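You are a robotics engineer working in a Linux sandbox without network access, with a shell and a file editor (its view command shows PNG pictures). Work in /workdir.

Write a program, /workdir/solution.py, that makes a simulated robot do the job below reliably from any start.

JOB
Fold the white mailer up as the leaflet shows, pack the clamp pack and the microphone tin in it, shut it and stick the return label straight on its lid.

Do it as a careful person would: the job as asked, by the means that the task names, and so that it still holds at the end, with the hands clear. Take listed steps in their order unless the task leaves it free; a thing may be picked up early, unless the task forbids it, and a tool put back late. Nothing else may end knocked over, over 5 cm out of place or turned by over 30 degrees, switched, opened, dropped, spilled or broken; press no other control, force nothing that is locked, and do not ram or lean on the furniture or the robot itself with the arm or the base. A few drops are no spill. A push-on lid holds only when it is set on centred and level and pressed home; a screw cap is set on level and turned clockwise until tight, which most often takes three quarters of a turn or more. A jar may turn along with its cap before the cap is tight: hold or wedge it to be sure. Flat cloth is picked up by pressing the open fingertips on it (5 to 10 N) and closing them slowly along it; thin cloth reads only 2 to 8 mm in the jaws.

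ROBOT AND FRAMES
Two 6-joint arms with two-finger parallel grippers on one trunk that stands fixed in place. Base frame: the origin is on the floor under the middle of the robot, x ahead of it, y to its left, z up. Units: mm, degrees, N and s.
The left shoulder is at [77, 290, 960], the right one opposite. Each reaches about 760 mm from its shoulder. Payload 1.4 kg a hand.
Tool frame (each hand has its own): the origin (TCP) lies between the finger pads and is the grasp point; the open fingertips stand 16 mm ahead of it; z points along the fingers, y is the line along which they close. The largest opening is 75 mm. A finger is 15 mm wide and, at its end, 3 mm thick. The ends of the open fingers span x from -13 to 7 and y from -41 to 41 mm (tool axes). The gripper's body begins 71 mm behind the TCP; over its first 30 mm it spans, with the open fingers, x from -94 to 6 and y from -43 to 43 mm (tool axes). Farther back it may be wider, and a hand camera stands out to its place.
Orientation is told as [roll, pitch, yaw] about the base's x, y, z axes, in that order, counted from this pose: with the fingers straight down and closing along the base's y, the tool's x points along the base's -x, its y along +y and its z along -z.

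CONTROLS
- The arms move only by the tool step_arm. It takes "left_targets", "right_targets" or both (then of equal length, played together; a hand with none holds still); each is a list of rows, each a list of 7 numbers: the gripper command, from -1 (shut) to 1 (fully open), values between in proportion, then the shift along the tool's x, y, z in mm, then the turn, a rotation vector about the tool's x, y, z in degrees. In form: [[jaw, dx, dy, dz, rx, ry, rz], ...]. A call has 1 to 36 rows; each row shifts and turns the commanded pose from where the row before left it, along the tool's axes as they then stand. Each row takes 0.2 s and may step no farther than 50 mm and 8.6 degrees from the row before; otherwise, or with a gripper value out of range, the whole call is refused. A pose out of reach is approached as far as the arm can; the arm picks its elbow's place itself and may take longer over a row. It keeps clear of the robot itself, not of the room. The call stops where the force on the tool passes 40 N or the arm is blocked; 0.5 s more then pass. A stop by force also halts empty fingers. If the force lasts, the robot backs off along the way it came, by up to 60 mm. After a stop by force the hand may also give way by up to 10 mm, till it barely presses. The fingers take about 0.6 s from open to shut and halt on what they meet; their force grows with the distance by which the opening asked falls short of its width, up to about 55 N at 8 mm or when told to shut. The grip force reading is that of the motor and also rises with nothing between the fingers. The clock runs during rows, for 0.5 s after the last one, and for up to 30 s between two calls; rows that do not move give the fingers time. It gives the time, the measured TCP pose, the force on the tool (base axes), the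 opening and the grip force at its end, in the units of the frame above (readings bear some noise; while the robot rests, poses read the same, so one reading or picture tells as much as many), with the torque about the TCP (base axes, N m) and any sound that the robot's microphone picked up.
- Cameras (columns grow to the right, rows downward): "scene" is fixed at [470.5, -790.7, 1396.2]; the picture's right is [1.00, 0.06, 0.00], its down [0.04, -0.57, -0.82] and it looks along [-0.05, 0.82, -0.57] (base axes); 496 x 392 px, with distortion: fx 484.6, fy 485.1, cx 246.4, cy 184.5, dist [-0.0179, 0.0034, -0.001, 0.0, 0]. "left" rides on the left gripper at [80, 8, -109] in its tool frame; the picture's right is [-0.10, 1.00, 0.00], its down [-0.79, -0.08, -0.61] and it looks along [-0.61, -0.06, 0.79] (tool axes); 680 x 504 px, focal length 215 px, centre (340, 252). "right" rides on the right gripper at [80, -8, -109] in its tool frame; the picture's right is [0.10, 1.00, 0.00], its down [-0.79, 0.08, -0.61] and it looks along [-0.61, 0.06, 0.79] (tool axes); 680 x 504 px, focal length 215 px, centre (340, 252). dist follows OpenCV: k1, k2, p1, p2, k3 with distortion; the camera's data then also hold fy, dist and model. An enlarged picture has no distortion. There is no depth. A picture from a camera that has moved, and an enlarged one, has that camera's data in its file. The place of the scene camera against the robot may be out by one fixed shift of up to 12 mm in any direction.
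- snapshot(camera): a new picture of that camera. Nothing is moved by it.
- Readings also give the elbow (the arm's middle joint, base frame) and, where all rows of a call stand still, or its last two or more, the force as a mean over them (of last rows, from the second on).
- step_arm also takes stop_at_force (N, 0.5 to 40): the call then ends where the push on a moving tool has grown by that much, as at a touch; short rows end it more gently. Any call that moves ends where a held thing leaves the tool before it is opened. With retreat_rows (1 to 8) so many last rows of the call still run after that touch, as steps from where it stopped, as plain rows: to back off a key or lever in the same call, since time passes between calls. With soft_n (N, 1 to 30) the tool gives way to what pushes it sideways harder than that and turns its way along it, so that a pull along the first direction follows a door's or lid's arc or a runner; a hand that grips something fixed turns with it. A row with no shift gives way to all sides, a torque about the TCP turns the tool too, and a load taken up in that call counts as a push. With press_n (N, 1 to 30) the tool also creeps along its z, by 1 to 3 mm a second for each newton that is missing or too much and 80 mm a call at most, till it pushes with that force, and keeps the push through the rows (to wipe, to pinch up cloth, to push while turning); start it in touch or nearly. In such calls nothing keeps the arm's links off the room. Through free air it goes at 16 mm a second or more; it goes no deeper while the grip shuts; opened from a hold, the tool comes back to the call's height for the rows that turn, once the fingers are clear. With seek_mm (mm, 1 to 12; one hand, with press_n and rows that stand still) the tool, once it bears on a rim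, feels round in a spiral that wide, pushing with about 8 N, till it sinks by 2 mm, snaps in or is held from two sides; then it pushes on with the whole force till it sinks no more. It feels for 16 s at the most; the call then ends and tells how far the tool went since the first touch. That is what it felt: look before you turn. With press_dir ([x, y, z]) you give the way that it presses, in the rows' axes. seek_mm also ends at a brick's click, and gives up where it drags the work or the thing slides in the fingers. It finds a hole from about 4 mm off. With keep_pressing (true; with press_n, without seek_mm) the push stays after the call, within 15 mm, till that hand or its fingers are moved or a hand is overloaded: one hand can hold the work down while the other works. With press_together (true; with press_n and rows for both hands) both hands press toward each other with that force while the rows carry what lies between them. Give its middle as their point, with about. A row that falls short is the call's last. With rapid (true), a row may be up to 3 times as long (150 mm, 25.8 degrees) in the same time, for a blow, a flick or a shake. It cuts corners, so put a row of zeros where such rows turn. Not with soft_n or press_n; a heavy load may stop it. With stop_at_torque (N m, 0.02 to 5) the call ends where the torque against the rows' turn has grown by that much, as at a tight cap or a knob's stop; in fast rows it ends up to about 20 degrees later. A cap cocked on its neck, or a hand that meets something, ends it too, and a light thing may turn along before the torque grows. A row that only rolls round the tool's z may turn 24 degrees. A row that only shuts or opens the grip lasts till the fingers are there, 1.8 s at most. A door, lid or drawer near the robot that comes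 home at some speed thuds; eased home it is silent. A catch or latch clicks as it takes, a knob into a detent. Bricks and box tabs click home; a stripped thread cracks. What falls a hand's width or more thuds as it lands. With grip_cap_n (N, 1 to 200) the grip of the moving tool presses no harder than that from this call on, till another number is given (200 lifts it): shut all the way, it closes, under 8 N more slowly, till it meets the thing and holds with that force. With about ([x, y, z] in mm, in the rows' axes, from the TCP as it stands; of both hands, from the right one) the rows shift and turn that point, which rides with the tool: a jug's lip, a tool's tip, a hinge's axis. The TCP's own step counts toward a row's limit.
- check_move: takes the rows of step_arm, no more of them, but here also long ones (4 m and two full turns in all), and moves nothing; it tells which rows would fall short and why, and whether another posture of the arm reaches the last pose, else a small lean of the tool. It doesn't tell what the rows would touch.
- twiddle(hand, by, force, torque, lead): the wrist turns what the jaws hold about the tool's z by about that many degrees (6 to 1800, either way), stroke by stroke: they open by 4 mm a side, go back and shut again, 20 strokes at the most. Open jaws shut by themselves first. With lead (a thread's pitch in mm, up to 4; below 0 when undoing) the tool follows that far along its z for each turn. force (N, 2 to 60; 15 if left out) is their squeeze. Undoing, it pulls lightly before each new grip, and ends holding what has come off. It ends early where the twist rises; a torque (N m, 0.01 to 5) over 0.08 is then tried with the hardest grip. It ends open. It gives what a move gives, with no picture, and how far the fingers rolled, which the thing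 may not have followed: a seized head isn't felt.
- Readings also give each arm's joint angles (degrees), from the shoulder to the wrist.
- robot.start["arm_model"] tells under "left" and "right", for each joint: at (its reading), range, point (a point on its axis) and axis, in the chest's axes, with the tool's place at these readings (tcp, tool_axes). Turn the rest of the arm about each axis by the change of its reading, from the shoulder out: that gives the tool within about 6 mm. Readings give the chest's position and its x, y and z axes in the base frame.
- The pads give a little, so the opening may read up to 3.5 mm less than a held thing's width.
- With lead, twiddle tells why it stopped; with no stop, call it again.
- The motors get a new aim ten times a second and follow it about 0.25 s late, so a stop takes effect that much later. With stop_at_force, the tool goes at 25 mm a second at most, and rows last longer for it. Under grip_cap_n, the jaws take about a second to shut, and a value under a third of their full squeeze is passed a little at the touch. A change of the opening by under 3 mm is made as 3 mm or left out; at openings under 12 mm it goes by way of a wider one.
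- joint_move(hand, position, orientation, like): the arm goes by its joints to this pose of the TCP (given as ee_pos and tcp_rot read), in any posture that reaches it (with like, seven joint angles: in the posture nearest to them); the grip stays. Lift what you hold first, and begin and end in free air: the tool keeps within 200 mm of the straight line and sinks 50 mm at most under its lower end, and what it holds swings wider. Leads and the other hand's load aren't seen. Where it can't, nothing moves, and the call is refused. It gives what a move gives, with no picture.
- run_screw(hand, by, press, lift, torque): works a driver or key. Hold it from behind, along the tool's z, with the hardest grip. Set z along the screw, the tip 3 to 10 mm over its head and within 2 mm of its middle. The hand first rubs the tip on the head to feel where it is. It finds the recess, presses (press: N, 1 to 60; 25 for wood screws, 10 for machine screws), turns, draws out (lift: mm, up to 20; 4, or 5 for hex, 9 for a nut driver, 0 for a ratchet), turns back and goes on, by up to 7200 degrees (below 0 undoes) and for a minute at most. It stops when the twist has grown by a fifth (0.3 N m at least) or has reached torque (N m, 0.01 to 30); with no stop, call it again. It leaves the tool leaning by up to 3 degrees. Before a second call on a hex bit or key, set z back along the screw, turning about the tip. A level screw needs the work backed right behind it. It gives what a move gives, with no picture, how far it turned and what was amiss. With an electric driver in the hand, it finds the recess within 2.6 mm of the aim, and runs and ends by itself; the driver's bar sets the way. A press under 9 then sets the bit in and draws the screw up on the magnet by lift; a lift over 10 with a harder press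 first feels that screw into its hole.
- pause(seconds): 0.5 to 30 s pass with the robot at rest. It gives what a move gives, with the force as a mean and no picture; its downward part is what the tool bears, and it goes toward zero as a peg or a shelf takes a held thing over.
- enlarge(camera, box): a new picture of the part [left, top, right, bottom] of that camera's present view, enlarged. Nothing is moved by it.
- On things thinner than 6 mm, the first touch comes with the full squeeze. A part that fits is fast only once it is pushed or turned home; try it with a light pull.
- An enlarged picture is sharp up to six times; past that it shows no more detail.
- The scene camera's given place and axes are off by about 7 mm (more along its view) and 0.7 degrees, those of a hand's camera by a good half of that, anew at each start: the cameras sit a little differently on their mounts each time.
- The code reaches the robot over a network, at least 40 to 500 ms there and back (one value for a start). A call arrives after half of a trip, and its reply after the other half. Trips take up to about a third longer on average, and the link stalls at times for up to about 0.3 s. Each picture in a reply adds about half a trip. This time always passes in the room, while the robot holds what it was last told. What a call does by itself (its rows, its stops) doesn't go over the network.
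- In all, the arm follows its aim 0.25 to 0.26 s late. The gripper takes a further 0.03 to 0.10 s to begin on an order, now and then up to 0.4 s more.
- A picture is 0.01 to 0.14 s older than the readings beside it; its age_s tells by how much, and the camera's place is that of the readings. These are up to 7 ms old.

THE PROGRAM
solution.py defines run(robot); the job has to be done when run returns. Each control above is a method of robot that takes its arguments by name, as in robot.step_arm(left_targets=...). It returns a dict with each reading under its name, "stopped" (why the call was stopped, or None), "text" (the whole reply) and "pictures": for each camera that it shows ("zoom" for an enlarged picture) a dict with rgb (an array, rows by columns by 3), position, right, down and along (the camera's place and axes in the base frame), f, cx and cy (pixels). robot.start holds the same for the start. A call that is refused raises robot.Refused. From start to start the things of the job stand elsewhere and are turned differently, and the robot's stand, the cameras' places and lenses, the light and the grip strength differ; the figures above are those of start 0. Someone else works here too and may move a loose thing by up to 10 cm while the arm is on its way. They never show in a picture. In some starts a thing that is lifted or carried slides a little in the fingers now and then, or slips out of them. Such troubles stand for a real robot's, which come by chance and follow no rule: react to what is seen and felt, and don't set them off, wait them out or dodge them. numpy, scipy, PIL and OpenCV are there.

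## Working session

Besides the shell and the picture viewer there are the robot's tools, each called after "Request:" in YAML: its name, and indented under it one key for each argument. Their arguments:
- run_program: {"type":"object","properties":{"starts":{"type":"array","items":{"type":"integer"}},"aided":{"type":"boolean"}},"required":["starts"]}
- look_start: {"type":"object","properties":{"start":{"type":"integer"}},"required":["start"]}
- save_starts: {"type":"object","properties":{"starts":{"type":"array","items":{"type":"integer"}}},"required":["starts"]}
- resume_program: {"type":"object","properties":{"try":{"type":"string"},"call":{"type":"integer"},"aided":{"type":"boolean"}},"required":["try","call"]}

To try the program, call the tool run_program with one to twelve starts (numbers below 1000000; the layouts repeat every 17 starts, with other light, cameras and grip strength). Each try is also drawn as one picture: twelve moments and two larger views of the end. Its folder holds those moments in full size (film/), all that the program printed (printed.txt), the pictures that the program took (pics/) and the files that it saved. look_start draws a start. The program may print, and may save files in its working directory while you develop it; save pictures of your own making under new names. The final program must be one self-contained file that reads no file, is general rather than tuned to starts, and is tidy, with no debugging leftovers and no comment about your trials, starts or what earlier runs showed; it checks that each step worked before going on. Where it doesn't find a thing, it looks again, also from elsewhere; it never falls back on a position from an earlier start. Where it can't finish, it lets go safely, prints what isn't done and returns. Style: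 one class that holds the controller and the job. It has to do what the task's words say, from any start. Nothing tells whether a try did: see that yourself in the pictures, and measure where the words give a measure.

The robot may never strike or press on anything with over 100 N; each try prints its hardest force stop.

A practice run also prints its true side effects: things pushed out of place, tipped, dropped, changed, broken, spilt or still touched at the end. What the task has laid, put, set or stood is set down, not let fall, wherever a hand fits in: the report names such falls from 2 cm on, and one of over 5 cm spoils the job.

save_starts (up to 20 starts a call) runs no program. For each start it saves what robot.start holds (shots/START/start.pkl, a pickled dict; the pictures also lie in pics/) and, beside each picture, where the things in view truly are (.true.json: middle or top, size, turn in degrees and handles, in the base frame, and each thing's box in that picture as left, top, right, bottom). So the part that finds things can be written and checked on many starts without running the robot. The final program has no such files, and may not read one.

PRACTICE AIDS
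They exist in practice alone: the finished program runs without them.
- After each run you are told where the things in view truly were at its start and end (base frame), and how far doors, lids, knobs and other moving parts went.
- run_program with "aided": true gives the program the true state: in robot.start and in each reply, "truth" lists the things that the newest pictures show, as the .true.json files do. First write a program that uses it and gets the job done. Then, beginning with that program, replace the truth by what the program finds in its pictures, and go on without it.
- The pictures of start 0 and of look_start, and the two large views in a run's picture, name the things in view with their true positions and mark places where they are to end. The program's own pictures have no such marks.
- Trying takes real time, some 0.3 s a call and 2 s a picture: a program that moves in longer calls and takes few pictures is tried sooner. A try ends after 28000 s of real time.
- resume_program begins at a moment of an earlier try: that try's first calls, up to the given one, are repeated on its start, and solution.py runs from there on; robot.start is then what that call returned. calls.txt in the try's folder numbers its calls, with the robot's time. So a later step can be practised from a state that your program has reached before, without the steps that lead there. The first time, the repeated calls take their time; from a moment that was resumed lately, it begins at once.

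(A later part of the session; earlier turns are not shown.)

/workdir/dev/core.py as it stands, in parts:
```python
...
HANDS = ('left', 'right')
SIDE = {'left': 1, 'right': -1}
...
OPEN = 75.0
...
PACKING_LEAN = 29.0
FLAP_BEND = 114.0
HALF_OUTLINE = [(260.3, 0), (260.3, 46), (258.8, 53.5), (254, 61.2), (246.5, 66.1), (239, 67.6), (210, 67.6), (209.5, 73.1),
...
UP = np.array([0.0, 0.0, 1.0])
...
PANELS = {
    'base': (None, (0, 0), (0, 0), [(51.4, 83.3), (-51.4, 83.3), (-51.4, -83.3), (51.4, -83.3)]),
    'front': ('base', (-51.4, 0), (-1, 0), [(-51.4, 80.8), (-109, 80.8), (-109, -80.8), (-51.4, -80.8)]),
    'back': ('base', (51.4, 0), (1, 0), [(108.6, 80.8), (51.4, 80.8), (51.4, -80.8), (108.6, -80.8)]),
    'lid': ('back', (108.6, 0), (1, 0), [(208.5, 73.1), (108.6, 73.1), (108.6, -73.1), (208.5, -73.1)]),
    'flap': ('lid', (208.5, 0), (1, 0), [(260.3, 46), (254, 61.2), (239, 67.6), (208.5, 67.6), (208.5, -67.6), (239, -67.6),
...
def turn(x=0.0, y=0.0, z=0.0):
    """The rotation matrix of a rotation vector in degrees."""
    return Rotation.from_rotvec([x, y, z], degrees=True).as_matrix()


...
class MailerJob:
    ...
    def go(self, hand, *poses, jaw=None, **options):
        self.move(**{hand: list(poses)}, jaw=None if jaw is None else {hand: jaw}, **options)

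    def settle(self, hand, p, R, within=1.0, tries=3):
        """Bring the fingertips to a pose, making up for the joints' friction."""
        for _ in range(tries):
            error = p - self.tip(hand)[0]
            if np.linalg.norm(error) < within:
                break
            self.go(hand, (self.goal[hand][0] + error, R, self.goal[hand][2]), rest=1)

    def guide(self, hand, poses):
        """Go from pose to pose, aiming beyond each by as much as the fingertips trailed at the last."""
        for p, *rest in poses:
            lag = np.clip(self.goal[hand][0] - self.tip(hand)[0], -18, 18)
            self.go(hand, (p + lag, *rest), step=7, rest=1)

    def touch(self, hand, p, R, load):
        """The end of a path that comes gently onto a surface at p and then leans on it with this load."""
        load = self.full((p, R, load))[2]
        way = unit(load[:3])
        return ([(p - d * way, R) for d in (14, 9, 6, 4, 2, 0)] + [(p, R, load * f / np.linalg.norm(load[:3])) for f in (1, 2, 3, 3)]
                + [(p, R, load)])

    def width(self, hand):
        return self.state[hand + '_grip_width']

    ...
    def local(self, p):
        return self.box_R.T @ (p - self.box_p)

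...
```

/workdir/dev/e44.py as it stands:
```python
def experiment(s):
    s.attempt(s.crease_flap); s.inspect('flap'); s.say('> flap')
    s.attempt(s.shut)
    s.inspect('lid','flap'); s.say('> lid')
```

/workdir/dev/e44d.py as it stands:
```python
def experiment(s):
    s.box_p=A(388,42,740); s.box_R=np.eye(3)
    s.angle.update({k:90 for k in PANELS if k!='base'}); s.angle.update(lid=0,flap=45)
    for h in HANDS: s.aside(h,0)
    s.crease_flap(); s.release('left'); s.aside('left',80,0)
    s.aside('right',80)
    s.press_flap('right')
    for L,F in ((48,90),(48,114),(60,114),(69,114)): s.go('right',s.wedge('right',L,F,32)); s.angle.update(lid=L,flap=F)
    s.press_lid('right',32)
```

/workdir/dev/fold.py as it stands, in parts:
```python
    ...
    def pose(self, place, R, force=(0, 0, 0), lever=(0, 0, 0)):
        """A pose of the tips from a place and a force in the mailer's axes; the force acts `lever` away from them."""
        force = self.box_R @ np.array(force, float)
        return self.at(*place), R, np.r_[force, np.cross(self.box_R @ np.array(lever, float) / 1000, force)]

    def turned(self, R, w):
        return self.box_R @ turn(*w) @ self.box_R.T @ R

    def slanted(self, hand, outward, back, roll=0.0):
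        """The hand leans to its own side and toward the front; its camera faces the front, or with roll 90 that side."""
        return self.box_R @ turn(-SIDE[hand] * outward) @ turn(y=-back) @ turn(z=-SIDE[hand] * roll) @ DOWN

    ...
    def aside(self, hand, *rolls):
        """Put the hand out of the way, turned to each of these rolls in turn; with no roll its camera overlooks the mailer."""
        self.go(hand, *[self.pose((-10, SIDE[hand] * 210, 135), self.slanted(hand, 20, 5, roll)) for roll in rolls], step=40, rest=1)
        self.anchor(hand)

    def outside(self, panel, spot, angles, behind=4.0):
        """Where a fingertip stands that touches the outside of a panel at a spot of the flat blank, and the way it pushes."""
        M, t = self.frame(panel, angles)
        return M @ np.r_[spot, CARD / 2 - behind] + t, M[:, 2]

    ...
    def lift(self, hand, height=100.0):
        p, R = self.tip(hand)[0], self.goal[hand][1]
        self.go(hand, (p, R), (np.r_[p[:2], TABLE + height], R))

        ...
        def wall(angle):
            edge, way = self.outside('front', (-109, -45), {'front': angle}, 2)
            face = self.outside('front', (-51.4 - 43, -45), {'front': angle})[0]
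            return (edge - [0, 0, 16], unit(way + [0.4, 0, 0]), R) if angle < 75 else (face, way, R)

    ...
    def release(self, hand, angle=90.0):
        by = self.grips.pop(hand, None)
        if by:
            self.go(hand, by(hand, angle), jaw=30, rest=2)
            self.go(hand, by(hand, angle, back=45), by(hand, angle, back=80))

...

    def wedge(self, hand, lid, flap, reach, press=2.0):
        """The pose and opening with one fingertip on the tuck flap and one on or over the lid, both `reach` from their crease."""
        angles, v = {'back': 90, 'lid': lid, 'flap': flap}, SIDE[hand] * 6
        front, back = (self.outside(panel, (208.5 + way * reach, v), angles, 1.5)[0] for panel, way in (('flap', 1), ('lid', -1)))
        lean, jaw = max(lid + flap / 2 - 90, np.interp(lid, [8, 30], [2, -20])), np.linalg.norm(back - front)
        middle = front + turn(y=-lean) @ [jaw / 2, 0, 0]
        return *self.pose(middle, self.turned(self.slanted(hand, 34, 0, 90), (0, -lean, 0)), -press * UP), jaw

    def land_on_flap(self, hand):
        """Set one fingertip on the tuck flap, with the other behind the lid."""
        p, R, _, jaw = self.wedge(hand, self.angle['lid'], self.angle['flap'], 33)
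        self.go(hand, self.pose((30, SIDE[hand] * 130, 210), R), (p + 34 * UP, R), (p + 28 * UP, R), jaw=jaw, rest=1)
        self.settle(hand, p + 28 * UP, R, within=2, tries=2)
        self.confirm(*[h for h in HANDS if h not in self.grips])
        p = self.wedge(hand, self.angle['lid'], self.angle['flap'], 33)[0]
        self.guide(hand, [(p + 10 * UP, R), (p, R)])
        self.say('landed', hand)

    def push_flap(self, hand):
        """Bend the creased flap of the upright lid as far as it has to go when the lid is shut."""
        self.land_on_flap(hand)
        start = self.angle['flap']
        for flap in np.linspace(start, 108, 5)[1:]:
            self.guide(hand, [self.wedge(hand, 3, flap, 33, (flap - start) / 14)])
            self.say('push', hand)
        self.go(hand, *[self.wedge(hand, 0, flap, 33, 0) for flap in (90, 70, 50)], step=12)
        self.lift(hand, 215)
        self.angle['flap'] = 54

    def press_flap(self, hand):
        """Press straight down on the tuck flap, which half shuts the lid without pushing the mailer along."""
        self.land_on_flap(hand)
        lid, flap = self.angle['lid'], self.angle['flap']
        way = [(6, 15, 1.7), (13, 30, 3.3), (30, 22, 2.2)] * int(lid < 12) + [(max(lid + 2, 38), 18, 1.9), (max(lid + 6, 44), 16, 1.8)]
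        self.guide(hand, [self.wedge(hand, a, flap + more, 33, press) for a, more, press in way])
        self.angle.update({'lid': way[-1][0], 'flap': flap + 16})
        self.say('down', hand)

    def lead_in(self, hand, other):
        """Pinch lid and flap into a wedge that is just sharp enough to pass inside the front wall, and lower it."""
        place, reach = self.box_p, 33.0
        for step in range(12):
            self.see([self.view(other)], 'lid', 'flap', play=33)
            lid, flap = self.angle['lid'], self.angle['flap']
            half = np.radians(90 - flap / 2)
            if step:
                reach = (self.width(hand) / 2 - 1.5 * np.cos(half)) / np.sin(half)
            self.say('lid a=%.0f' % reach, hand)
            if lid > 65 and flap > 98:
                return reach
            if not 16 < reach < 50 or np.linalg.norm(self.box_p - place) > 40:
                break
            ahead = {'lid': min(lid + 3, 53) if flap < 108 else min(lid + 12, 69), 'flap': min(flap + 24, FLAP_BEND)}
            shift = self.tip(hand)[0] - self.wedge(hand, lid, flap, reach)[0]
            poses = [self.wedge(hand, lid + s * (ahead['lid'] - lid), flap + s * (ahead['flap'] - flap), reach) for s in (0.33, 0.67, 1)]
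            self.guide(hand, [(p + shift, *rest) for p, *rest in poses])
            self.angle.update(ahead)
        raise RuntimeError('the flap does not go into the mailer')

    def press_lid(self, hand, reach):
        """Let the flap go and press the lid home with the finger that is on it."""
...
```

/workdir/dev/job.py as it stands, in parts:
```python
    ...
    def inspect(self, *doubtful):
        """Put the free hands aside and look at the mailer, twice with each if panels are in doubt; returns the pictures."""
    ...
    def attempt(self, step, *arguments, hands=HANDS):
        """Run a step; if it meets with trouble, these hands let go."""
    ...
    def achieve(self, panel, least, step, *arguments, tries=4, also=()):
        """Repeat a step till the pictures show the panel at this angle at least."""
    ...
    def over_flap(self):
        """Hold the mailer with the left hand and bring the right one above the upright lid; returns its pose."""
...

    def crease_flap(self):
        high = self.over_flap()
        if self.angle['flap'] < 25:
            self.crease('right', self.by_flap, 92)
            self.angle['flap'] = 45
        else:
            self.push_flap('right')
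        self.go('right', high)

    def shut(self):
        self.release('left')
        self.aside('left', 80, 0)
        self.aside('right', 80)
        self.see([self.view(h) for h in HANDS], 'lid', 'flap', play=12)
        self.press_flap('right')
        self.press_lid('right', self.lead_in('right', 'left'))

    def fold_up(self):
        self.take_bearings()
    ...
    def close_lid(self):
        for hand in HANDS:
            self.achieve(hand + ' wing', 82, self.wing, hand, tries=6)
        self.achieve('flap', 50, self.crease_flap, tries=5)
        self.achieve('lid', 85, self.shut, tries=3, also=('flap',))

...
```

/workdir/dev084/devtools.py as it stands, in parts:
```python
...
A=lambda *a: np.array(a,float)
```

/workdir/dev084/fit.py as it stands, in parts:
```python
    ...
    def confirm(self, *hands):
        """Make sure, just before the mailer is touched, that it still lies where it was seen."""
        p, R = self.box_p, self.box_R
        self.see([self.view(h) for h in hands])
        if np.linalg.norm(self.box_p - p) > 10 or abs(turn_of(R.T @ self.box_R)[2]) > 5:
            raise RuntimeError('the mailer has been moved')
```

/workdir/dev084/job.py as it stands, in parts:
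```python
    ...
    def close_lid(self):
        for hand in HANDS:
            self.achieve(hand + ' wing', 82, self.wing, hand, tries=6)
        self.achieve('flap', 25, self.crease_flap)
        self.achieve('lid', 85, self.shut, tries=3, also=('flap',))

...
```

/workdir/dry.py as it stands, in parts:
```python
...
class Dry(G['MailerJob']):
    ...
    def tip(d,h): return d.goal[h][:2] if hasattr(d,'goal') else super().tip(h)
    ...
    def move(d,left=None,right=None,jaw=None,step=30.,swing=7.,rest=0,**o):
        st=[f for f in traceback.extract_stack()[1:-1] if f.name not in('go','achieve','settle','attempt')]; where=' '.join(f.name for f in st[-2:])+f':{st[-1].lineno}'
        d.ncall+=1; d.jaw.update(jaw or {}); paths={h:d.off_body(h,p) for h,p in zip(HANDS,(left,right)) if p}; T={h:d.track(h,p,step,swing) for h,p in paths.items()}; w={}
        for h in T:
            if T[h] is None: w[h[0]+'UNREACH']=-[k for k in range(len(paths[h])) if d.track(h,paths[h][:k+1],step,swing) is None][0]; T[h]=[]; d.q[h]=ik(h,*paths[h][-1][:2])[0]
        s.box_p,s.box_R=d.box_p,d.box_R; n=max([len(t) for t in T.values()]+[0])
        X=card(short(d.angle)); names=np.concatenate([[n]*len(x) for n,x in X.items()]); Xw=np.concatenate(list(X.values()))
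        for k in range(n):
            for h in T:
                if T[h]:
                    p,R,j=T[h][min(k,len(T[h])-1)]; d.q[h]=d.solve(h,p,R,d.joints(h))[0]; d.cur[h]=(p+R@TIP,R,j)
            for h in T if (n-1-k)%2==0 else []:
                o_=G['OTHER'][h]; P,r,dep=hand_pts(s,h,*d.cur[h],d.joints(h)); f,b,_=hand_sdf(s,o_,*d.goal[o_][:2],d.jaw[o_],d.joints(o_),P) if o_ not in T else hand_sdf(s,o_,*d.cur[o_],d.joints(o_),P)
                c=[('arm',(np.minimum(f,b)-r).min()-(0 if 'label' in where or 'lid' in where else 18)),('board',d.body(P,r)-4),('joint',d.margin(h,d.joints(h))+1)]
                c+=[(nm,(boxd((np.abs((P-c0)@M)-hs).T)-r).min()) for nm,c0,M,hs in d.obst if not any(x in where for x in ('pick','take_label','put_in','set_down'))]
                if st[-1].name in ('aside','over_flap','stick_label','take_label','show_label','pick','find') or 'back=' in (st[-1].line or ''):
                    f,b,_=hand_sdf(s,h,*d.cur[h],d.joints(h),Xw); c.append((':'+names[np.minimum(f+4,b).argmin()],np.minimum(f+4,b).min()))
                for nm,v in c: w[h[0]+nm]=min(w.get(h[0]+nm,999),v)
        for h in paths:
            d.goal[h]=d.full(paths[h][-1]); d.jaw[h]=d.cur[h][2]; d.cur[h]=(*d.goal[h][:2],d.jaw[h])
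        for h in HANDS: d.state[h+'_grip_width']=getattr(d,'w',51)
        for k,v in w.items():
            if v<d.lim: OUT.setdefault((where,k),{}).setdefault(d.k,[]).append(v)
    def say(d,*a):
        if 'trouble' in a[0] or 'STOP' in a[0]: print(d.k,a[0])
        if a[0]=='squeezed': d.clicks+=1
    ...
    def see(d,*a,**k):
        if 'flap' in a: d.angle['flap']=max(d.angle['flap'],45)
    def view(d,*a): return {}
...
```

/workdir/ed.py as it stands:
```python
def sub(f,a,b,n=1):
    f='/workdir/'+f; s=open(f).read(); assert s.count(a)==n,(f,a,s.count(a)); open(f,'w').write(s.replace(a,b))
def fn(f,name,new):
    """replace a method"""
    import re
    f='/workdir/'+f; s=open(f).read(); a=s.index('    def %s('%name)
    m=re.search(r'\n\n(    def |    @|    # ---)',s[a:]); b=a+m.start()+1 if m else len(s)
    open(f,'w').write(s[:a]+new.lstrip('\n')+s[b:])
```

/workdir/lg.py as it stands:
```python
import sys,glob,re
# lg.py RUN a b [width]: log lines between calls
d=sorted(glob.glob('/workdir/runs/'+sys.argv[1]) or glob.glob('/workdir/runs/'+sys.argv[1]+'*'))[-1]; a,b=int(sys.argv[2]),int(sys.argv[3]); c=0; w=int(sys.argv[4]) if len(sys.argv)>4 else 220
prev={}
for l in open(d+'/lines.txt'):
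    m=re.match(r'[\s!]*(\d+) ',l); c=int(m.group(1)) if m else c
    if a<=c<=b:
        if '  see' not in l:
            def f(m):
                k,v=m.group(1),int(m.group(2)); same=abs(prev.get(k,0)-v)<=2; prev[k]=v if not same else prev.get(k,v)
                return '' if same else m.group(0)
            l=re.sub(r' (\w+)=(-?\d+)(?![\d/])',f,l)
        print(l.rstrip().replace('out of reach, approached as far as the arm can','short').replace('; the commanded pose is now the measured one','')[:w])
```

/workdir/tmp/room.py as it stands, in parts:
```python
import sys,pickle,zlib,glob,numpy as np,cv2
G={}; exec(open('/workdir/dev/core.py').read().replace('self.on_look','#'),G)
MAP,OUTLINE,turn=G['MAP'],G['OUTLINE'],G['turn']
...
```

```bash
cd /workdir
python3 - <<'E'
from ed import *
fn('dev/fold.py','land_on_flap','''
    def land_on_flap(self, hand, reach):
        """Set one fingertip on the tuck flap, with the other behind the lid."""
        p, R, _, jaw = self.wedge(hand, self.angle['lid'], self.angle['flap'], reach)
        self.go(hand, self.pose((30, SIDE[hand] * 130, 210), R), (p + 30 * UP, R), (p + 24 * UP, R), jaw=jaw, rest=1)
        self.settle(hand, p + 24 * UP, R, within=2, tries=2)
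        self.confirm(*[h for h in HANDS if h not in self.grips])
        p = self.wedge(hand, self.angle['lid'], self.angle['flap'], reach)[0]
        self.guide(hand, [(p + 10 * UP, R), (p, R)])
        self.say('landed', hand)
''')
fn('dev/fold.py','push_flap','''
    def push_flap(self, hand):
        """Bend the creased flap of the upright lid as far as it has to go when the lid is shut."""
        self.land_on_flap(hand, 38)
        start = self.angle['flap']
        self.go(hand, *[self.wedge(hand, 0, flap, 41, (flap - start) / 18) for flap in np.linspace(start, 104, 5)[1:]], step=10, rest=1)
        self.say('push', hand)
        self.go(hand, *[self.wedge(hand, 0, flap, 40, 0) for flap in (90, 70, 50)], step=12)
        self.lift(hand, 215)
        self.angle['flap'] = 58
''')
sub('dev/fold.py',"self.land_on_flap(hand)","self.land_on_flap(hand, 35)")
sub('dev/fold.py',"self.wedge(hand, a, flap + more, 33, press)","self.wedge(hand, a, flap + more, 35, press)")
sub('dev/fold.py',"place, reach = self.box_p, 33.0","place, reach = self.box_p, 35.0")
sub('dev/fold.py',"np.linalg.norm(back - front)","min(np.linalg.norm(back - front), OPEN)")
fn('dev/job.py','shut','''
    def shut(self):
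        if self.grips:
            self.release('left')
            self.inspect('lid', 'flap')
        self.aside('right', 0, 80)
        self.press_flap('right')
        self.press_lid('right', self.lead_in('right', 'left'))
''')
E
python3 dry.py 0 6 dev/e44d.py; python3 mk.py dev/e44.py 084_start137:507
```

```text
crease_flap over_flap:1637 l:Lo 0:1
crease_flap push_flap:1237 rarm 0:6
```

Request:
resume_program:
  try: "084_start137"
  call: 507
  aided: true

```text
start 137: the program ran to its end; ended at 1026 s after 71 calls; force stops 0; side effects: none; picture: runs/088_start137/film.png
truly, at the start (base frame, mm): white mailer middle [376.0, 15.0, 741.0], turned -129.0 degrees; clamp pack middle [419.0, 340.0, 752.0], turned 113.0 degrees; white mailer inside top [379.0, 12.0, 743.0], turned -129.0 degrees; microphone tin middle [328.0, 309.0, 752.0], turned 109.0 degrees; return label middle [354.0, -299.0, 815.0], turned -92.0 degrees; white mailer right outer wall middle [305.0, -72.0, 741.0], turned to -0.0 degrees (shut 90.0, open 0.0); white mailer right front ear middle [250.0, -15.0, 741.0], turned to -0.0 degrees (shut 90.0, open 0.0); white mailer right wall top middle [285.0, -97.0, 741.0], turned to -0.0 degrees (shut 90.0, open 0.0); white mailer right inner wall middle [266.0, -121.0, 741.0], turned to -0.0 degrees (shut 90.0, open 0.0); white mailer left front ear middle [379.0, 144.0, 741.0], turned to -0.0 degrees (shut 90.0, open 0.0); white mailer right back ear middle [372.0, -114.0, 741.0], turned to 0.0 degrees (shut 90.0, open 0.0); white mailer front wall middle [314.0, 65.0, 741.0], turned to 0.0 degrees (shut 90.0, open 0.0); loan tray middle [373.0, 324.0, 744.0], turned 109.0 degrees; white mailer back wall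 middle [438.0, -36.0, 741.0], turned to -0.0 degrees (shut 90.0, open 0.0); white mailer left outer wall middle [446.0, 102.0, 741.0], turned to -0.0 degrees (shut 90.0, open 0.0); white mailer left wall top middle [466.0, 127.0, 741.0], turned to -0.0 degrees (shut 90.0, open 0.0)
truly, at the end (base frame, mm): white mailer middle [415.0, 57.0, 741.0], turned -86.0 degrees; clamp pack middle [410.0, 31.0, 751.0], turned 92.0 degrees; white mailer inside top [419.0, 57.0, 743.0], turned -86.0 degrees; microphone tin middle [416.0, 84.0, 751.0], turned 107.0 degrees; return label middle [354.0, -299.0, 815.0], turned -92.0 degrees; white mailer right lid wing middle [424.0, -14.0, 828.0], turned to 92.1 degrees (shut 90.0, open 0.0); white mailer left lid wing middle [415.0, 129.0, 828.0], turned to 91.6 degrees (shut 90.0, open 0.0); white mailer right wall top middle [420.0, -23.0, 799.0], turned to 81.2 degrees (shut 90.0, open 0.0); loan tray middle [373.0, 324.0, 744.0], turned 109.0 degrees; white mailer left wall top middle [410.0, 137.0, 799.0], turned to 82.9 degrees (shut 90.0, open 0.0); white mailer right outer wall middle [421.0, -26.0, 770.0], turned to 89.6 degrees (shut 90.0, open 0.0); white mailer left outer wall middle [409.0, 141.0, 770.0], turned to 89.6 degrees (shut 90.0, open 0.0); white mailer right inner wall middle [420.0, -19.0, 772.0], turned to 98.0 degrees (shut 90.0, open 0.0); white mailer left inner wall middle [410.0, 133.0, 772.0], turned to 96.3 degrees (shut 90.0, open 0.0); white mailer right back ear middle [449.0, -21.0, 768.0], turned to 89.5 degrees (shut 90.0, open 0.0); white mailer left back ear middle [438.0, 139.0, 768.0], turned to 89.5 degrees (shut 90.0, open 0.0)
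truly, parts that move: white mailer right outer wall turns from 90 (shut) to 0 (open) degrees: -0 at the start, -0 to 89.6 on the way, 89.6 at the end; white mailer right front ear turns from 90 (shut) to 0 (open) degrees: -0 at the start, -0 to -0 on the way, -0 at the end; white mailer right wall top turns from 90 (shut) to 0 (open) degrees: -0 at the start, -0 to 81.2 on the way, 81.2 at the end; white mailer right inner wall turns from 90 (shut) to 0 (open) degrees: -0 at the start, -0 to 98 on the way, 98 at the end; white mailer left front ear turns from 90 (shut) to 0 (open) degrees: -0 at the start, -0 to 89.5 on the way, 89.5 at the end; white mailer right back ear turns from 90 (shut) to 0 (open) degrees: 0 at the start, 0 to 89.5 on the way, 89.5 at the end; white mailer front wall turns from 90 (shut) to 0 (open) degrees: 0 at the start, 0 to 90.2 on the way, 90.1 at the end; white mailer back wall turns from 90 (shut) to 0 (open) degrees: -0 at the start, -0 to 91.4 on the way, 91.2 at the end
trouble: the flap does not go into the mailer
```

```bash
cd /workdir; python3 lg.py 088 0 999 150 
```

```text
513   see q0.24 moved 1 err -1,-2,-0
515 landed R(62,-5,183) d(-0,-1,3) r(0,-0,0) F(4,2,1) w72 F=90 B=90 lid=3 flap=51 LFe=89 Lo=90 Lt=83 Li=96 Ri=98 Lw=92 Rw=92 |box -1,-2,1 y-0 t0
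516 push R(38,-7,156) d(-1,1,-5) r(-0,-0,0) F(3,1,7) w53 lid=10 flap=93 Rt=81 |box -1,-2,1 y-0 t0
523   see q0.35 moved 1 err -1,-3,-0 flap=87/87
523 > flap @389,49,0 flap=87 LBe=90 |box -1,-3,1 y-0 t0
533   see q0.34 moved 3 err 2,-1,-0 lid=-0 flap=49
538   see q0.37 moved 1 err 2,0,-1
540 landed R(60,-4,185) d(-0,-1,-4) r(-0,0,0) F(-3,-1,1) w65 lid=1 flap=51 RBe=90 |box 2,0,1 y-1 t0
545 down R(-24,-7,113) d(3,2,7) r(1,-2,0) F(4,2,0) w59 lid=44 flap=69 Ro=90 |box -5,-3,1 y-4 t0
546   see q0.32 moved 7 err 3,-4,-1 lid=42/44 flap=81/69
546 lid a=35 R(-16,-8,113) d(3,2,7) r(1,-2,0) F(3,2,0) w59 |box 3,-4,1 y-1 t0
550   see q0.43 moved 14 err 1,3,-1 lid=57/56 flap=72/72
550 lid a=27 R(-30,-3,102) d(12,5,11) r(2,-3,0) F(-0,1,1) w45 lid=56 flap=72 |box 1,3,1 y-1 t0
554   see q0.44 moved 14 err 0,2,-1 lid=60/60 flap=64/65
554 lid a=22 R(-37,-4,101) d(8,1,9) r(1,-3,0) F(2,2,1) w38 lid=60 flap=65 |box 0,2,1 y-1 t0
558   see q0.44 moved 7 err -0,2,-1 lid=61/60 flap=59/60
558 lid a=18 R(-38,-4,102) d(8,1,7) r(1,-2,0) F(2,2,2) w33 flap=60 |box -0,2,1 y-1 t0
562   see q0.44 moved 5 err -1,1,0 lid=58/57 flap=57/59
562 lid R(-36,-5,108) d(8,3,5) r(1,-2,-0) F(0,1,2) w30 lid=57 |box -1,1,1 y0 t0
566   see q0.44 moved 4 err -1,1,-0 lid=58/58 flap=52/55
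566 lid a=14 R(-35,-5,110) d(7,2,11) r(1,-3,0) F(3,2,2) w27 flap=55 |box -1,1,1 y-0 t0
566 trouble in shut: the flap does not go into the mailer L(-52,215,138) d(-0,1,-3) r(-0,0,1) F(-1,-0,-1) w31 R(-35,-5,110) d(7,2,11) r(1,-3,0) F(3,2,
578   see q0.28 moved 2 err -3,-3,1 lid=91/42 flap=85/53
578 > lid @425,39,-1 lid=42 |box -3,-3,1 y1 t0
```

```bash
cd /workdir
python3 - <<'E'
from ed import *
s=open('/workdir/dev/fold.py').read()
a=s.index('    def wedge(self'); 
s=s[:a]+'''    def block(self, hand):
        """Set the fingers on the table behind the mailer, so that it cannot be pushed away."""
        R = self.slanted(hand, 50, 0)
        place = np.array([64, SIDE[hand] * 22, 25])
        self.go(hand, self.pose((75, SIDE[hand] * 170, 125), R), self.pose(place + [8, SIDE[hand] * 30, 40], R), jaw=60, rest=1)
        self.guide(hand, [self.pose(place + [2, 0, 14], R)] * 2)
        down = self.touch(hand, self.goal[hand][0] - self.box_R @ [2, 0, 14], R, -8 * UP)
        self.go(hand, *down[1:], rest=1)
        self.say('block', hand)

    def wedge(self, hand, lid, flap, reach, slack=180):
        """The pose, force and opening with one fingertip on the tuck flap and one on or over the lid, `reach` from their crease."""
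        angles, v = {'back': 90, 'lid': lid, 'flap': flap}, -SIDE[hand] * 4
        front, back = (self.outside(panel, (208.5 + way * reach, v), angles, 1.5)[0] for panel, way in (('flap', 1), ('lid', -1)))
        lean, jaw = max(lid + flap / 2 - 90, np.interp(lid, [8, 30], [2, -6])), min(np.linalg.norm(back - front), OPEN)
        force = turn(y=-lid) @ [-min(lid / 9, 1.5), 0, -np.clip((flap - slack) / 10, 0, 4.5)]
        R = self.turned(self.slanted(hand, 34, 0, 90), (0, -lean, 0))
        return *self.pose(front + turn(y=-lean) @ [jaw / 2, 0, 0], R, force), jaw

    def press_flap(self, hand):
        """Set one fingertip on the tuck flap and press straight down, which half shuts the lid."""
        lid, flap = self.angle['lid'], self.angle['flap']
        p, R, _, jaw = self.wedge(hand, lid, flap, 36)
        self.go(hand, self.pose((30, SIDE[hand] * 130, 210), R), (p + 30 * UP, R), (p + 24 * UP, R), jaw=jaw, rest=1)
        self.settle(hand, p + 24 * UP, R, within=2, tries=2)
        self.confirm(hand)
        p = self.wedge(hand, lid, flap, 36)[0]
        self.guide(hand, [(p + 10 * UP, R), (p, R)])
        self.say('landed', hand)
        way = [(6, 13), (13, 26), (30, 20)] * int(lid < 12) + [(max(lid + 2, 42), 20)]
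        self.go(hand, *[self.wedge(hand, a, flap + more, 36, flap) for a, more in way], step=10, rest=1)
        self.angle.update({'lid': way[-1][0], 'flap': flap + 20})
        self.say('down', hand)

    def lead_in(self, hand, slack):
        """Pinch lid and flap into a wedge that is just sharp enough to pass inside the front wall, and lower it."""
        place = self.box_p
        for _ in range(12):
            self.see([self.view(h) for h in HANDS], 'lid', 'flap', play=33)
            lid, flap = self.angle['lid'], self.angle['flap']
            front = self.local(self.tip(hand)[0]) - [1, 0, 0] * (self.box_R.T @ self.tip(hand)[1][:, 1]) * 0
            across = turn(y=-np.degrees(np.arcsin(abs(self.tip(hand)[1][2, 1])))) @ [1, 0, 0]
            crease = self.outside('lid', (208.5, 0), {'back': 90, 'lid': lid}, 0)[0]
            reach = np.linalg.norm((front - across * self.width(hand) / 2 - crease)[::2])
            self.say('lid a=%.0f' % reach, hand)
            if lid > 65 and flap > 98:
                return
            if np.linalg.norm(self.box_p - place) > 40:
                break
            ahead = {'lid': np.clip(lid + 2, 46, 52) if flap < 107 else min(lid + 10, 69), 'flap': min(flap + 18, FLAP_BEND)}
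            self.guide(hand, [self.wedge(hand, lid + s * (ahead['lid'] - lid), flap + s * (ahead['flap'] - flap), 34, slack)
                              for s in (0.5, 1)])
            self.angle.update(ahead)
        raise RuntimeError('the flap does not go into the mailer')

    def press_lid(self, hand):
        """Let the flap go and press the lid home with the finger that is on it."""
        def on_lid(angle, lean, jaw, press):
            place = self.outside('lid', (175, 0), {'back': 90, 'lid': angle}, 1.5)[0]
            R = self.turned(self.slanted(hand, 34, 0, 90), (0, -lean, 0))
            return *self.pose(place - turn(y=-lean) @ [jaw / 2, 0, 0], R, -press * UP), jaw

        lid = self.angle['lid']
        self.go(hand, on_lid(lid + 2, 32, 48, 3), on_lid(lid + 6, 24, 62, 3.5), step=4, swing=3, rest=1)
        self.say('let', hand)
        for press in (5, 10, 15):
            self.go(hand, on_lid(90, 16, 62, press), step=5, rest=2)
            self.say('press', hand)
        self.lift(hand, 130)
        self.angle.update({'lid': 90, 'flap': 88})
'''
open('/workdir/dev/fold.py','w').write(s)
fn('dev/job.py','shut','''
    def shut(self):
        if self.grips:
            self.release('left')
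            self.inspect('lid', 'flap')
        slack = self.angle['flap']
        self.block('left')
        self.aside('right', 0, 80)
        self.press_flap('right')
        self.lead_in('right', slack)
        self.press_lid('right')
        self.lift('left', 130)
''')
fn('dev/job.py','crease_flap','''
    def crease_flap(self):
        high = self.over_flap()
        self.crease('right', self.by_flap, 92)
        self.angle['flap'] = 45
        self.go('right', high)
''')
sub('dev/job.py',"self.achieve('flap', 50, self.crease_flap, tries=5)","self.achieve('flap', 25, self.crease_flap)")
E
cat > dev/e44.py <<'E'
def experiment(s):
    s.attempt(s.shut)
    s.inspect('lid','flap'); s.say('> lid')
E
cat > dev/e44d.py <<'E'
def experiment(s):
    s.box_p=A(388,42,740); s.box_R=np.eye(3)
    s.angle.update({k:90 for k in PANELS if k!='base'}); s.angle.update(lid=0,flap=45)
    for h in HANDS: s.aside(h,0)
    s.block('left')
    s.aside('right',80)
    s.press_flap('right')
    for L,F in ((48,90),(48,114),(60,114),(69,114)): s.go('right',s.wedge('right',L,F,34,45)); s.angle.update(lid=L,flap=F)
    s.press_lid('right'); s.lift('left',130); s.aside('left',0)
E
sed -i "s/('aside','over_flap',/('aside','block','guide','lift','over_flap',/" dry.py; python3 dry.py 0,6,10 12 dev/e44d.py; python3 mk.py dev/e44.py 084_start137:507
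```

```text
block guide:313 l:Lw 0:10 6:10 10:10
experiment block:1222 l:Lo 0:-4 6:-4 10:-4
press_flap guide:313 r:flap 0:3 6:3 10:3
press_lid lift:895 r:lid 0:-3 6:-3 10:-3
experiment lift:895 l:Lo 0:6 6:6 10:6
experiment lift:895 l:lid 0:11 6:11 10:11
experiment block:1222 ltray 10:5
```

```bash
cd /workdir && grep -n "def hand_sdf" -A22 dev/plan.py | cut -c1-260
```

```text
49:def hand_sdf(s,h,p,R,jaw,q,Xw,skip=0):
50-    X=(Xw-p)@R+TIP; f=finger_sdf(X,jaw)
51-    b=boxd([np.abs(X[:,0]+44)-50,np.abs(X[:,1])-max(45,jaw/2+24),np.abs(X[:,2]+69)-16])
52-    for a,e,r in caps(s,h,p,R,q): b=np.minimum(b,seg(Xw,a,e)-r)
53-    return f,b,X
54-def hand_pts(s,h,p,R,jaw,q):
55-    P=[(x,g*(jaw/2+t*(2.5+0.24*d)),16-d) for d in (0,12,25,40,55,70) for x in np.linspace(7,-4-d*0.98,2+d//20) for g in (1,-1) for t in (0,1)]
56-    w=max(45,jaw/2+24); P+=[(x,y,z) for x in (-94,-69,-44,-19,6) for y in (-w,-w/2,0,w/2,w) for z in (-53,-85)]
57-    dep=16-np.array(P)[:,2]; P=(np.array(P)-TIP)@R.T+p; r=np.zeros(len(P))
58-    for a,e,rr in caps(s,h,p,R,q):
59-        n=2+int(np.linalg.norm(e-a)/30); P=np.r_[P,np.linspace(a,e,n)]; r=np.r_[r,[rr]*n]; dep=np.r_[dep,[99]*n]
60-    return P,r,dep
61-class Rb: start=pickle.load(open('/workdir/shots/0/start.pkl','rb'))
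62-s=MailerJob(Rb); s.box_p=A(365,0,740); s.box_R=np.eye(3)
63-def ik(h,p,R,q=None):
64-    if q is None:
65-        best=None
66-        for roll in (0,-70,70):
67-            q0=s.arm[h]['at'].copy(); q0[1]=60;q0[2]=70;q0[3]=30; q0[5]=roll; r=s.solve(h,p-R@TIP,R,q0)
68-            if best is None or r[1]<best[1]-0.01: best=r
69-            if best[1]<0.1: break
70-        return best
71-    return s.solve(h,p-R@TIP,R,q)
```

Request:
resume_program:
  try: "084_start137"
  call: 507
  aided: true

```text
start 137: the program ran to its end; ended at 1038 s after 84 calls; force stops 0; side effects: none; picture: runs/089_start137/film.png
truly, at the start (base frame, mm): white mailer middle [376.0, 15.0, 741.0], turned -129.0 degrees; clamp pack middle [419.0, 340.0, 752.0], turned 113.0 degrees; white mailer inside top [379.0, 12.0, 743.0], turned -129.0 degrees; microphone tin middle [328.0, 309.0, 752.0], turned 109.0 degrees; return label middle [354.0, -299.0, 815.0], turned -92.0 degrees; white mailer right outer wall middle [305.0, -72.0, 741.0], turned to -0.0 degrees (shut 90.0, open 0.0); white mailer right front ear middle [250.0, -15.0, 741.0], turned to -0.0 degrees (shut 90.0, open 0.0); white mailer right wall top middle [285.0, -97.0, 741.0], turned to -0.0 degrees (shut 90.0, open 0.0); white mailer right inner wall middle [266.0, -121.0, 741.0], turned to -0.0 degrees (shut 90.0, open 0.0); white mailer left front ear middle [379.0, 144.0, 741.0], turned to -0.0 degrees (shut 90.0, open 0.0); white mailer right back ear middle [372.0, -114.0, 741.0], turned to 0.0 degrees (shut 90.0, open 0.0); white mailer front wall middle [314.0, 65.0, 741.0], turned to 0.0 degrees (shut 90.0, open 0.0); loan tray middle [373.0, 324.0, 744.0], turned 109.0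 degrees; white mailer back wall middle [438.0, -36.0, 741.0], turned to -0.0 degrees (shut 90.0, open 0.0); white mailer left outer wall middle [446.0, 102.0, 741.0], turned to -0.0 degrees (shut 90.0, open 0.0); white mailer left wall top middle [466.0, 127.0, 741.0], turned to -0.0 degrees (shut 90.0, open 0.0)
truly, at the end (base frame, mm): white mailer middle [391.0, 53.0, 741.0], turned -77.0 degrees; clamp pack middle [390.0, 27.0, 751.0], turned 100.0 degrees; white mailer inside top [395.0, 54.0, 743.0], turned -77.0 degrees; microphone tin middle [389.0, 81.0, 751.0], turned 114.0 degrees; return label middle [354.0, -299.0, 815.0], turned -92.0 degrees; white mailer right lid wing middle [409.0, -16.0, 823.0], turned to 92.1 degrees (shut 90.0, open 0.0); white mailer left lid wing middle [377.0, 124.0, 823.0], turned to 91.6 degrees (shut 90.0, open 0.0); white mailer right wall top middle [409.0, -25.0, 799.0], turned to 81.2 degrees (shut 90.0, open 0.0); white mailer left wall top middle [373.0, 132.0, 799.0], turned to 82.9 degrees (shut 90.0, open 0.0); loan tray middle [373.0, 324.0, 744.0], turned 109.0 degrees; white mailer right outer wall middle [409.0, -28.0, 770.0], turned to 89.6 degrees (shut 90.0, open 0.0); white mailer right front ear middle [380.0, -31.0, 769.0], turned to 89.5 degrees (shut 90.0, open 0.0); white mailer left outer wall middle [372.0, 135.0, 770.0], turned to 89.5 degrees (shut 90.0, open 0.0); white mailer right inner wall middle [408.0, -21.0, 772.0], turned to 98.0 degrees (shut 90.0, open 0.0); white mailer left inner wall middle [374.0, 128.0, 772.0], turned to 96.3 degrees (shut 90.0, open 0.0); label feeder middle [395.0, -301.0, 777.0], turned -92.0 degrees
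truly, parts that move: white mailer right outer wall turns from 90 (shut) to 0 (open) degrees: -0 at the start, -0 to 89.6 on the way, 89.6 at the end; white mailer right front ear turns from 90 (shut) to 0 (open) degrees: -0 at the start, -0 to 89.5 on the way, 89.5 at the end; white mailer right wall top turns from 90 (shut) to 0 (open) degrees: -0 at the start, -0 to 81.2 on the way, 81.2 at the end; white mailer right inner wall turns from 90 (shut) to 0 (open) degrees: -0 at the start, -0 to 98 on the way, 98 at the end; white mailer left front ear turns from 90 (shut) to 0 (open) degrees: -0 at the start, -0 to 89.4 on the way, 89.4 at the end; white mailer right back ear turns from 90 (shut) to 0 (open) degrees: 0 at the start, 0 to 89.5 on the way, 89.5 at the end; white mailer front wall turns from 90 (shut) to 0 (open) degrees: 0 at the start, 0 to 90.1 on the way, 90.1 at the end; white mailer back wall turns from 90 (shut) to 0 (open) degrees: -0 at the start, -0 to 91.3 on the way, 90.9 at the end
trouble: the flap does not go into the mailer
```

```bash
cd /workdir; python3 lg.py 089 0 999 150 
```

```text
517   see q0.33 moved 4 err 2,-1,-0 lid=-1 flap=44
521 block L(63,24,23) d(-2,-0,-8) r(0,0,0) F(-3,1,10) w60 F=90 B=89 LBe=89 RBe=89 Lo=90 Lt=83 Li=96 Ri=98 Lw=92 Rw=92 |box 2,-1,1 y-0 t0
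526   see q0.33 moved 4 err -3,-0,-1
528 landed R(64,6,189) d(2,-2,-5) r(-1,0,0) F(2,0,2) w68 flap=47 LFe=89 |box -3,-0,1 y-1 t0
529 down R(-23,3,113) d(3,1,8) r(1,-2,0) F(5,3,2) w64 lid=49 flap=66 Rt=81 |box -10,-2,1 y-4 t0
531   see q0.37 moved 10 err -0,-1,-1 lid=50/49 flap=65/66
531 lid a=24 R(-13,4,113) d(3,1,8) r(1,-1,0) F(5,3,2) w64 |box -0,-1,1 y-1 t0
535   see q0.38 moved 9 err -0,0,-1 lid=60/61 flap=65/66
535 lid a=28 R(-33,1,95) d(-3,10,14) r(3,-0,1) F(2,1,1) w52 lid=61 RFe=90 |box -0,0,1 y-1 t0
   poor fit 0.11
541   see q0.32 moved 9 err -7,1,-0 lid=53/58 flap=63/65
541 lid a=41 R(-39,2,99) d(2,13,11) r(3,-1,1) F(-4,-3,1) w53 lid=58 |box -7,1,1 y-0 t0
545   see q0.38 moved 3 err -3,1,0 lid=61/62 flap=68/68
545 lid a=17 R(-24,9,98) d(9,9,11) r(2,-3,1) F(-1,1,3) w53 lid=62 |box -3,1,1 y0 t0
549   see q0.38 moved 3 err 0,1,-0 lid=68/65 flap=64/65
549 lid a=10 R(-23,8,95) d(6,3,16) r(2,-2,0) F(-0,3,0) w53 lid=65 |box 0,1,1 y-0 t0
553   see q0.21 moved 10 err -9,-1,0 lid=68/61 flap=94/57
553 lid a=21 R(-35,3,103) d(-3,4,5) r(1,1,1) F(-3,-1,-0) w54 lid=61 flap=57 |box -9,-1,1 y0 t0
557   see q0.39 moved 8 err -2,1,0 lid=70/69 flap=78/79
557 lid a=13 R(-31,4,86) d(34,14,26) r(4,-7,-0) F(-9,-3,1) w40 lid=69 flap=79 |box -2,1,1 y0 t0
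561   see q0.39 moved 1 err -2,2,-0 lid=63/63 flap=74/75
561 lid a=17 R(-26,6,95) d(19,13,18) r(3,-4,1) F(-8,-4,2) w49 lid=63 flap=75 |box -2,2,1 y-0 t0
565   see q0.38 moved 1 err -3,1,0 lid=63/63 flap=72/73
565 lid R(-27,5,95) d(17,9,16) r(3,-3,1) F(-6,-2,1) w50 |box -3,1,1 y0 t0
569   see q0.39 moved 0 err -3,1,-0 lid=62/62 flap=69/70
569 lid R(-26,5,97) d(14,8,13) r(2,-3,0) F(-7,-2,2) w50 flap=70 |box -3,1,1 y-0 t0
573   see q0.39 moved 2 err -1,1,-1 lid=65/66 flap=62/59
573 lid a=10 R(-22,6,97) d(7,4,9) r(2,-1,0) F(-4,1,2) w52 lid=66 flap=59 |box -1,1,1 y-1 t0
577   see q0.38 moved 2 err 1,1,0 lid=68/66 flap=53/52
577 lid R(-25,3,96) d(-3,4,9) r(1,1,1) F(-3,-0,0) w54 flap=52 |box 1,1,1 y0 t0
579 trouble in shut: the flap does not go into the mailer L(59,29,23) d(-3,-0,-8) r(-0,-1,-0) F(-1,1,11) w60 R(-32,3,103) d(-3,5,7) r(2,1,1) F(-3,-2,-
591   see q0.31 moved 2 err -0,-3,0 lid=41/43 flap=47/47
591 > lid @397,37,9 lid=43 flap=47 Ro=90 |box -0,-3,1 y0 t0
```

```bash
cd /workdir
python3 - <<'E'
from ed import *
s=open('/workdir/dev/fold.py').read()
a=s.index('    def block(self'); 
s=s[:a]+'''    def on_flap(self, hand, lid, flap, reach=42.0, press=0.0):
        """The pose with the front fingertip on the tuck flap, `reach` from its crease; the other is behind or on the lid."""
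        place = self.outside('flap', (208.5 + reach, 0), {'back': 90, 'lid': lid, 'flap': flap}, 1.5)[0]
        return self.pose(place + [TUCK_JAW / 2, 0, 0], self.slanted(hand, 34, 0, 90), -press * UP)

    def press_flap(self, hand, other):
        """Set one fingertip on the tuck flap and press straight down, which half shuts the lid."""
        lid, flap = self.angle['lid'], self.angle['flap']
        p, R, _ = self.on_flap(hand, lid, flap)
        self.go(hand, (p + self.box_R @ [0, SIDE[hand] * 130, 30], R), (p + 28 * UP, R), (p + 20 * UP, R), jaw=TUCK_JAW, rest=1)
        self.settle(hand, p + 20 * UP, R, within=2, tries=2)
        self.confirm(other)
        p = self.on_flap(hand, lid, flap)[0]
        self.guide(hand, [(p + 9 * UP, R), (p, R)])
        self.say('landed', hand)
        way = [(6, 13, 1.5), (13, 25, 2.8), (28, 22, 2.0)] * int(lid < 12) + [(max(lid + 6, 42), 20, 1.6)]
        self.go(hand, *[self.on_flap(hand, a, flap + more, 42, press) for a, more, press in way], step=10, rest=1)
        self.angle.update({'lid': way[-1][0], 'flap': flap + 20})
        self.say('down', hand)

    def lead_in(self, hand, other):
        """Go on down: one finger holds the lid while the other bends the flap just enough to pass inside the front wall."""
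        place = self.box_p
        for way in ([(46, 74, 43, 2.0), (48, 84, 43, 2.8)], [(50, 95, 42, 3.5), (52, 106, 42, 4.5)], [(54, 112, 42, 5), (55, 116, 41, 5.5)],
                    [(59, 116, 37, 6), (62, 115, 34, 6)], *[[(67, 112, 28, 6)]] * 3):
            self.see([self.view(other)], 'lid', 'flap', play=30)
            self.say('lid', hand)
            if self.angle['lid'] > 63 and self.angle['flap'] > 98:
                return
            if np.linalg.norm(self.box_p - place) > 40:
                break
            self.guide(hand, [self.on_flap(hand, *step) for step in way])
            self.angle.update({'lid': way[-1][0], 'flap': way[-1][1]})
        raise RuntimeError('the flap does not go into the mailer')

    def press_lid(self, hand):
        """Let the flap go and press the lid home with the finger that is on it."""
        def on_lid(angle, reach, press):
            place = self.outside('lid', (108.6 + reach, 0), {'back': 90, 'lid': angle}, 1.5)[0]
            return *self.pose(place - [OPEN / 2, 0, 0], self.slanted(hand, 34, 0, 90), -press * UP), OPEN

        self.go(hand, on_lid(70, 36, 6), on_lid(76, 48, 6), step=4, rest=1)
        self.say('let', hand)
        for press in (7, 12, 17):
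            self.go(hand, on_lid(90, 56, press), step=5, rest=2)
            self.say('press', hand)
        self.lift(hand, 130)
        self.angle.update({'lid': 90, 'flap': 88})
'''
open('/workdir/dev/fold.py','w').write(s)
sub('dev/core.py','FLAP_BEND = 114.0','TUCK_JAW = 68.0')
fn('dev/job.py','shut','''
    def shut(self):
        if self.grips:
            self.release('left')
            self.inspect('lid', 'flap')
        self.aside('right', 0, 80)
        self.press_flap('right', 'left')
        self.lead_in('right', 'left')
        self.press_lid('right')
''')
E
cat > dev/e44d.py <<'E'
def experiment(s):
    s.box_p=A(388,42,740); s.box_R=np.eye(3)
    s.angle.update({k:90 for k in PANELS if k!='base'}); s.angle.update(lid=0,flap=45)
    for h in HANDS: s.aside(h,0)
    s.shut()
E
python3 dry.py 0,10 3 dev/e44d.py; python3 mk.py dev/e44.py 084_start137:507
```

```text
lead_in guide:313 r:flap 0:-4 10:-4
lead_in guide:313 r:lid 0:-7 10:-7
press_lid lift:895 r:lid 0:-16 10:-16
```

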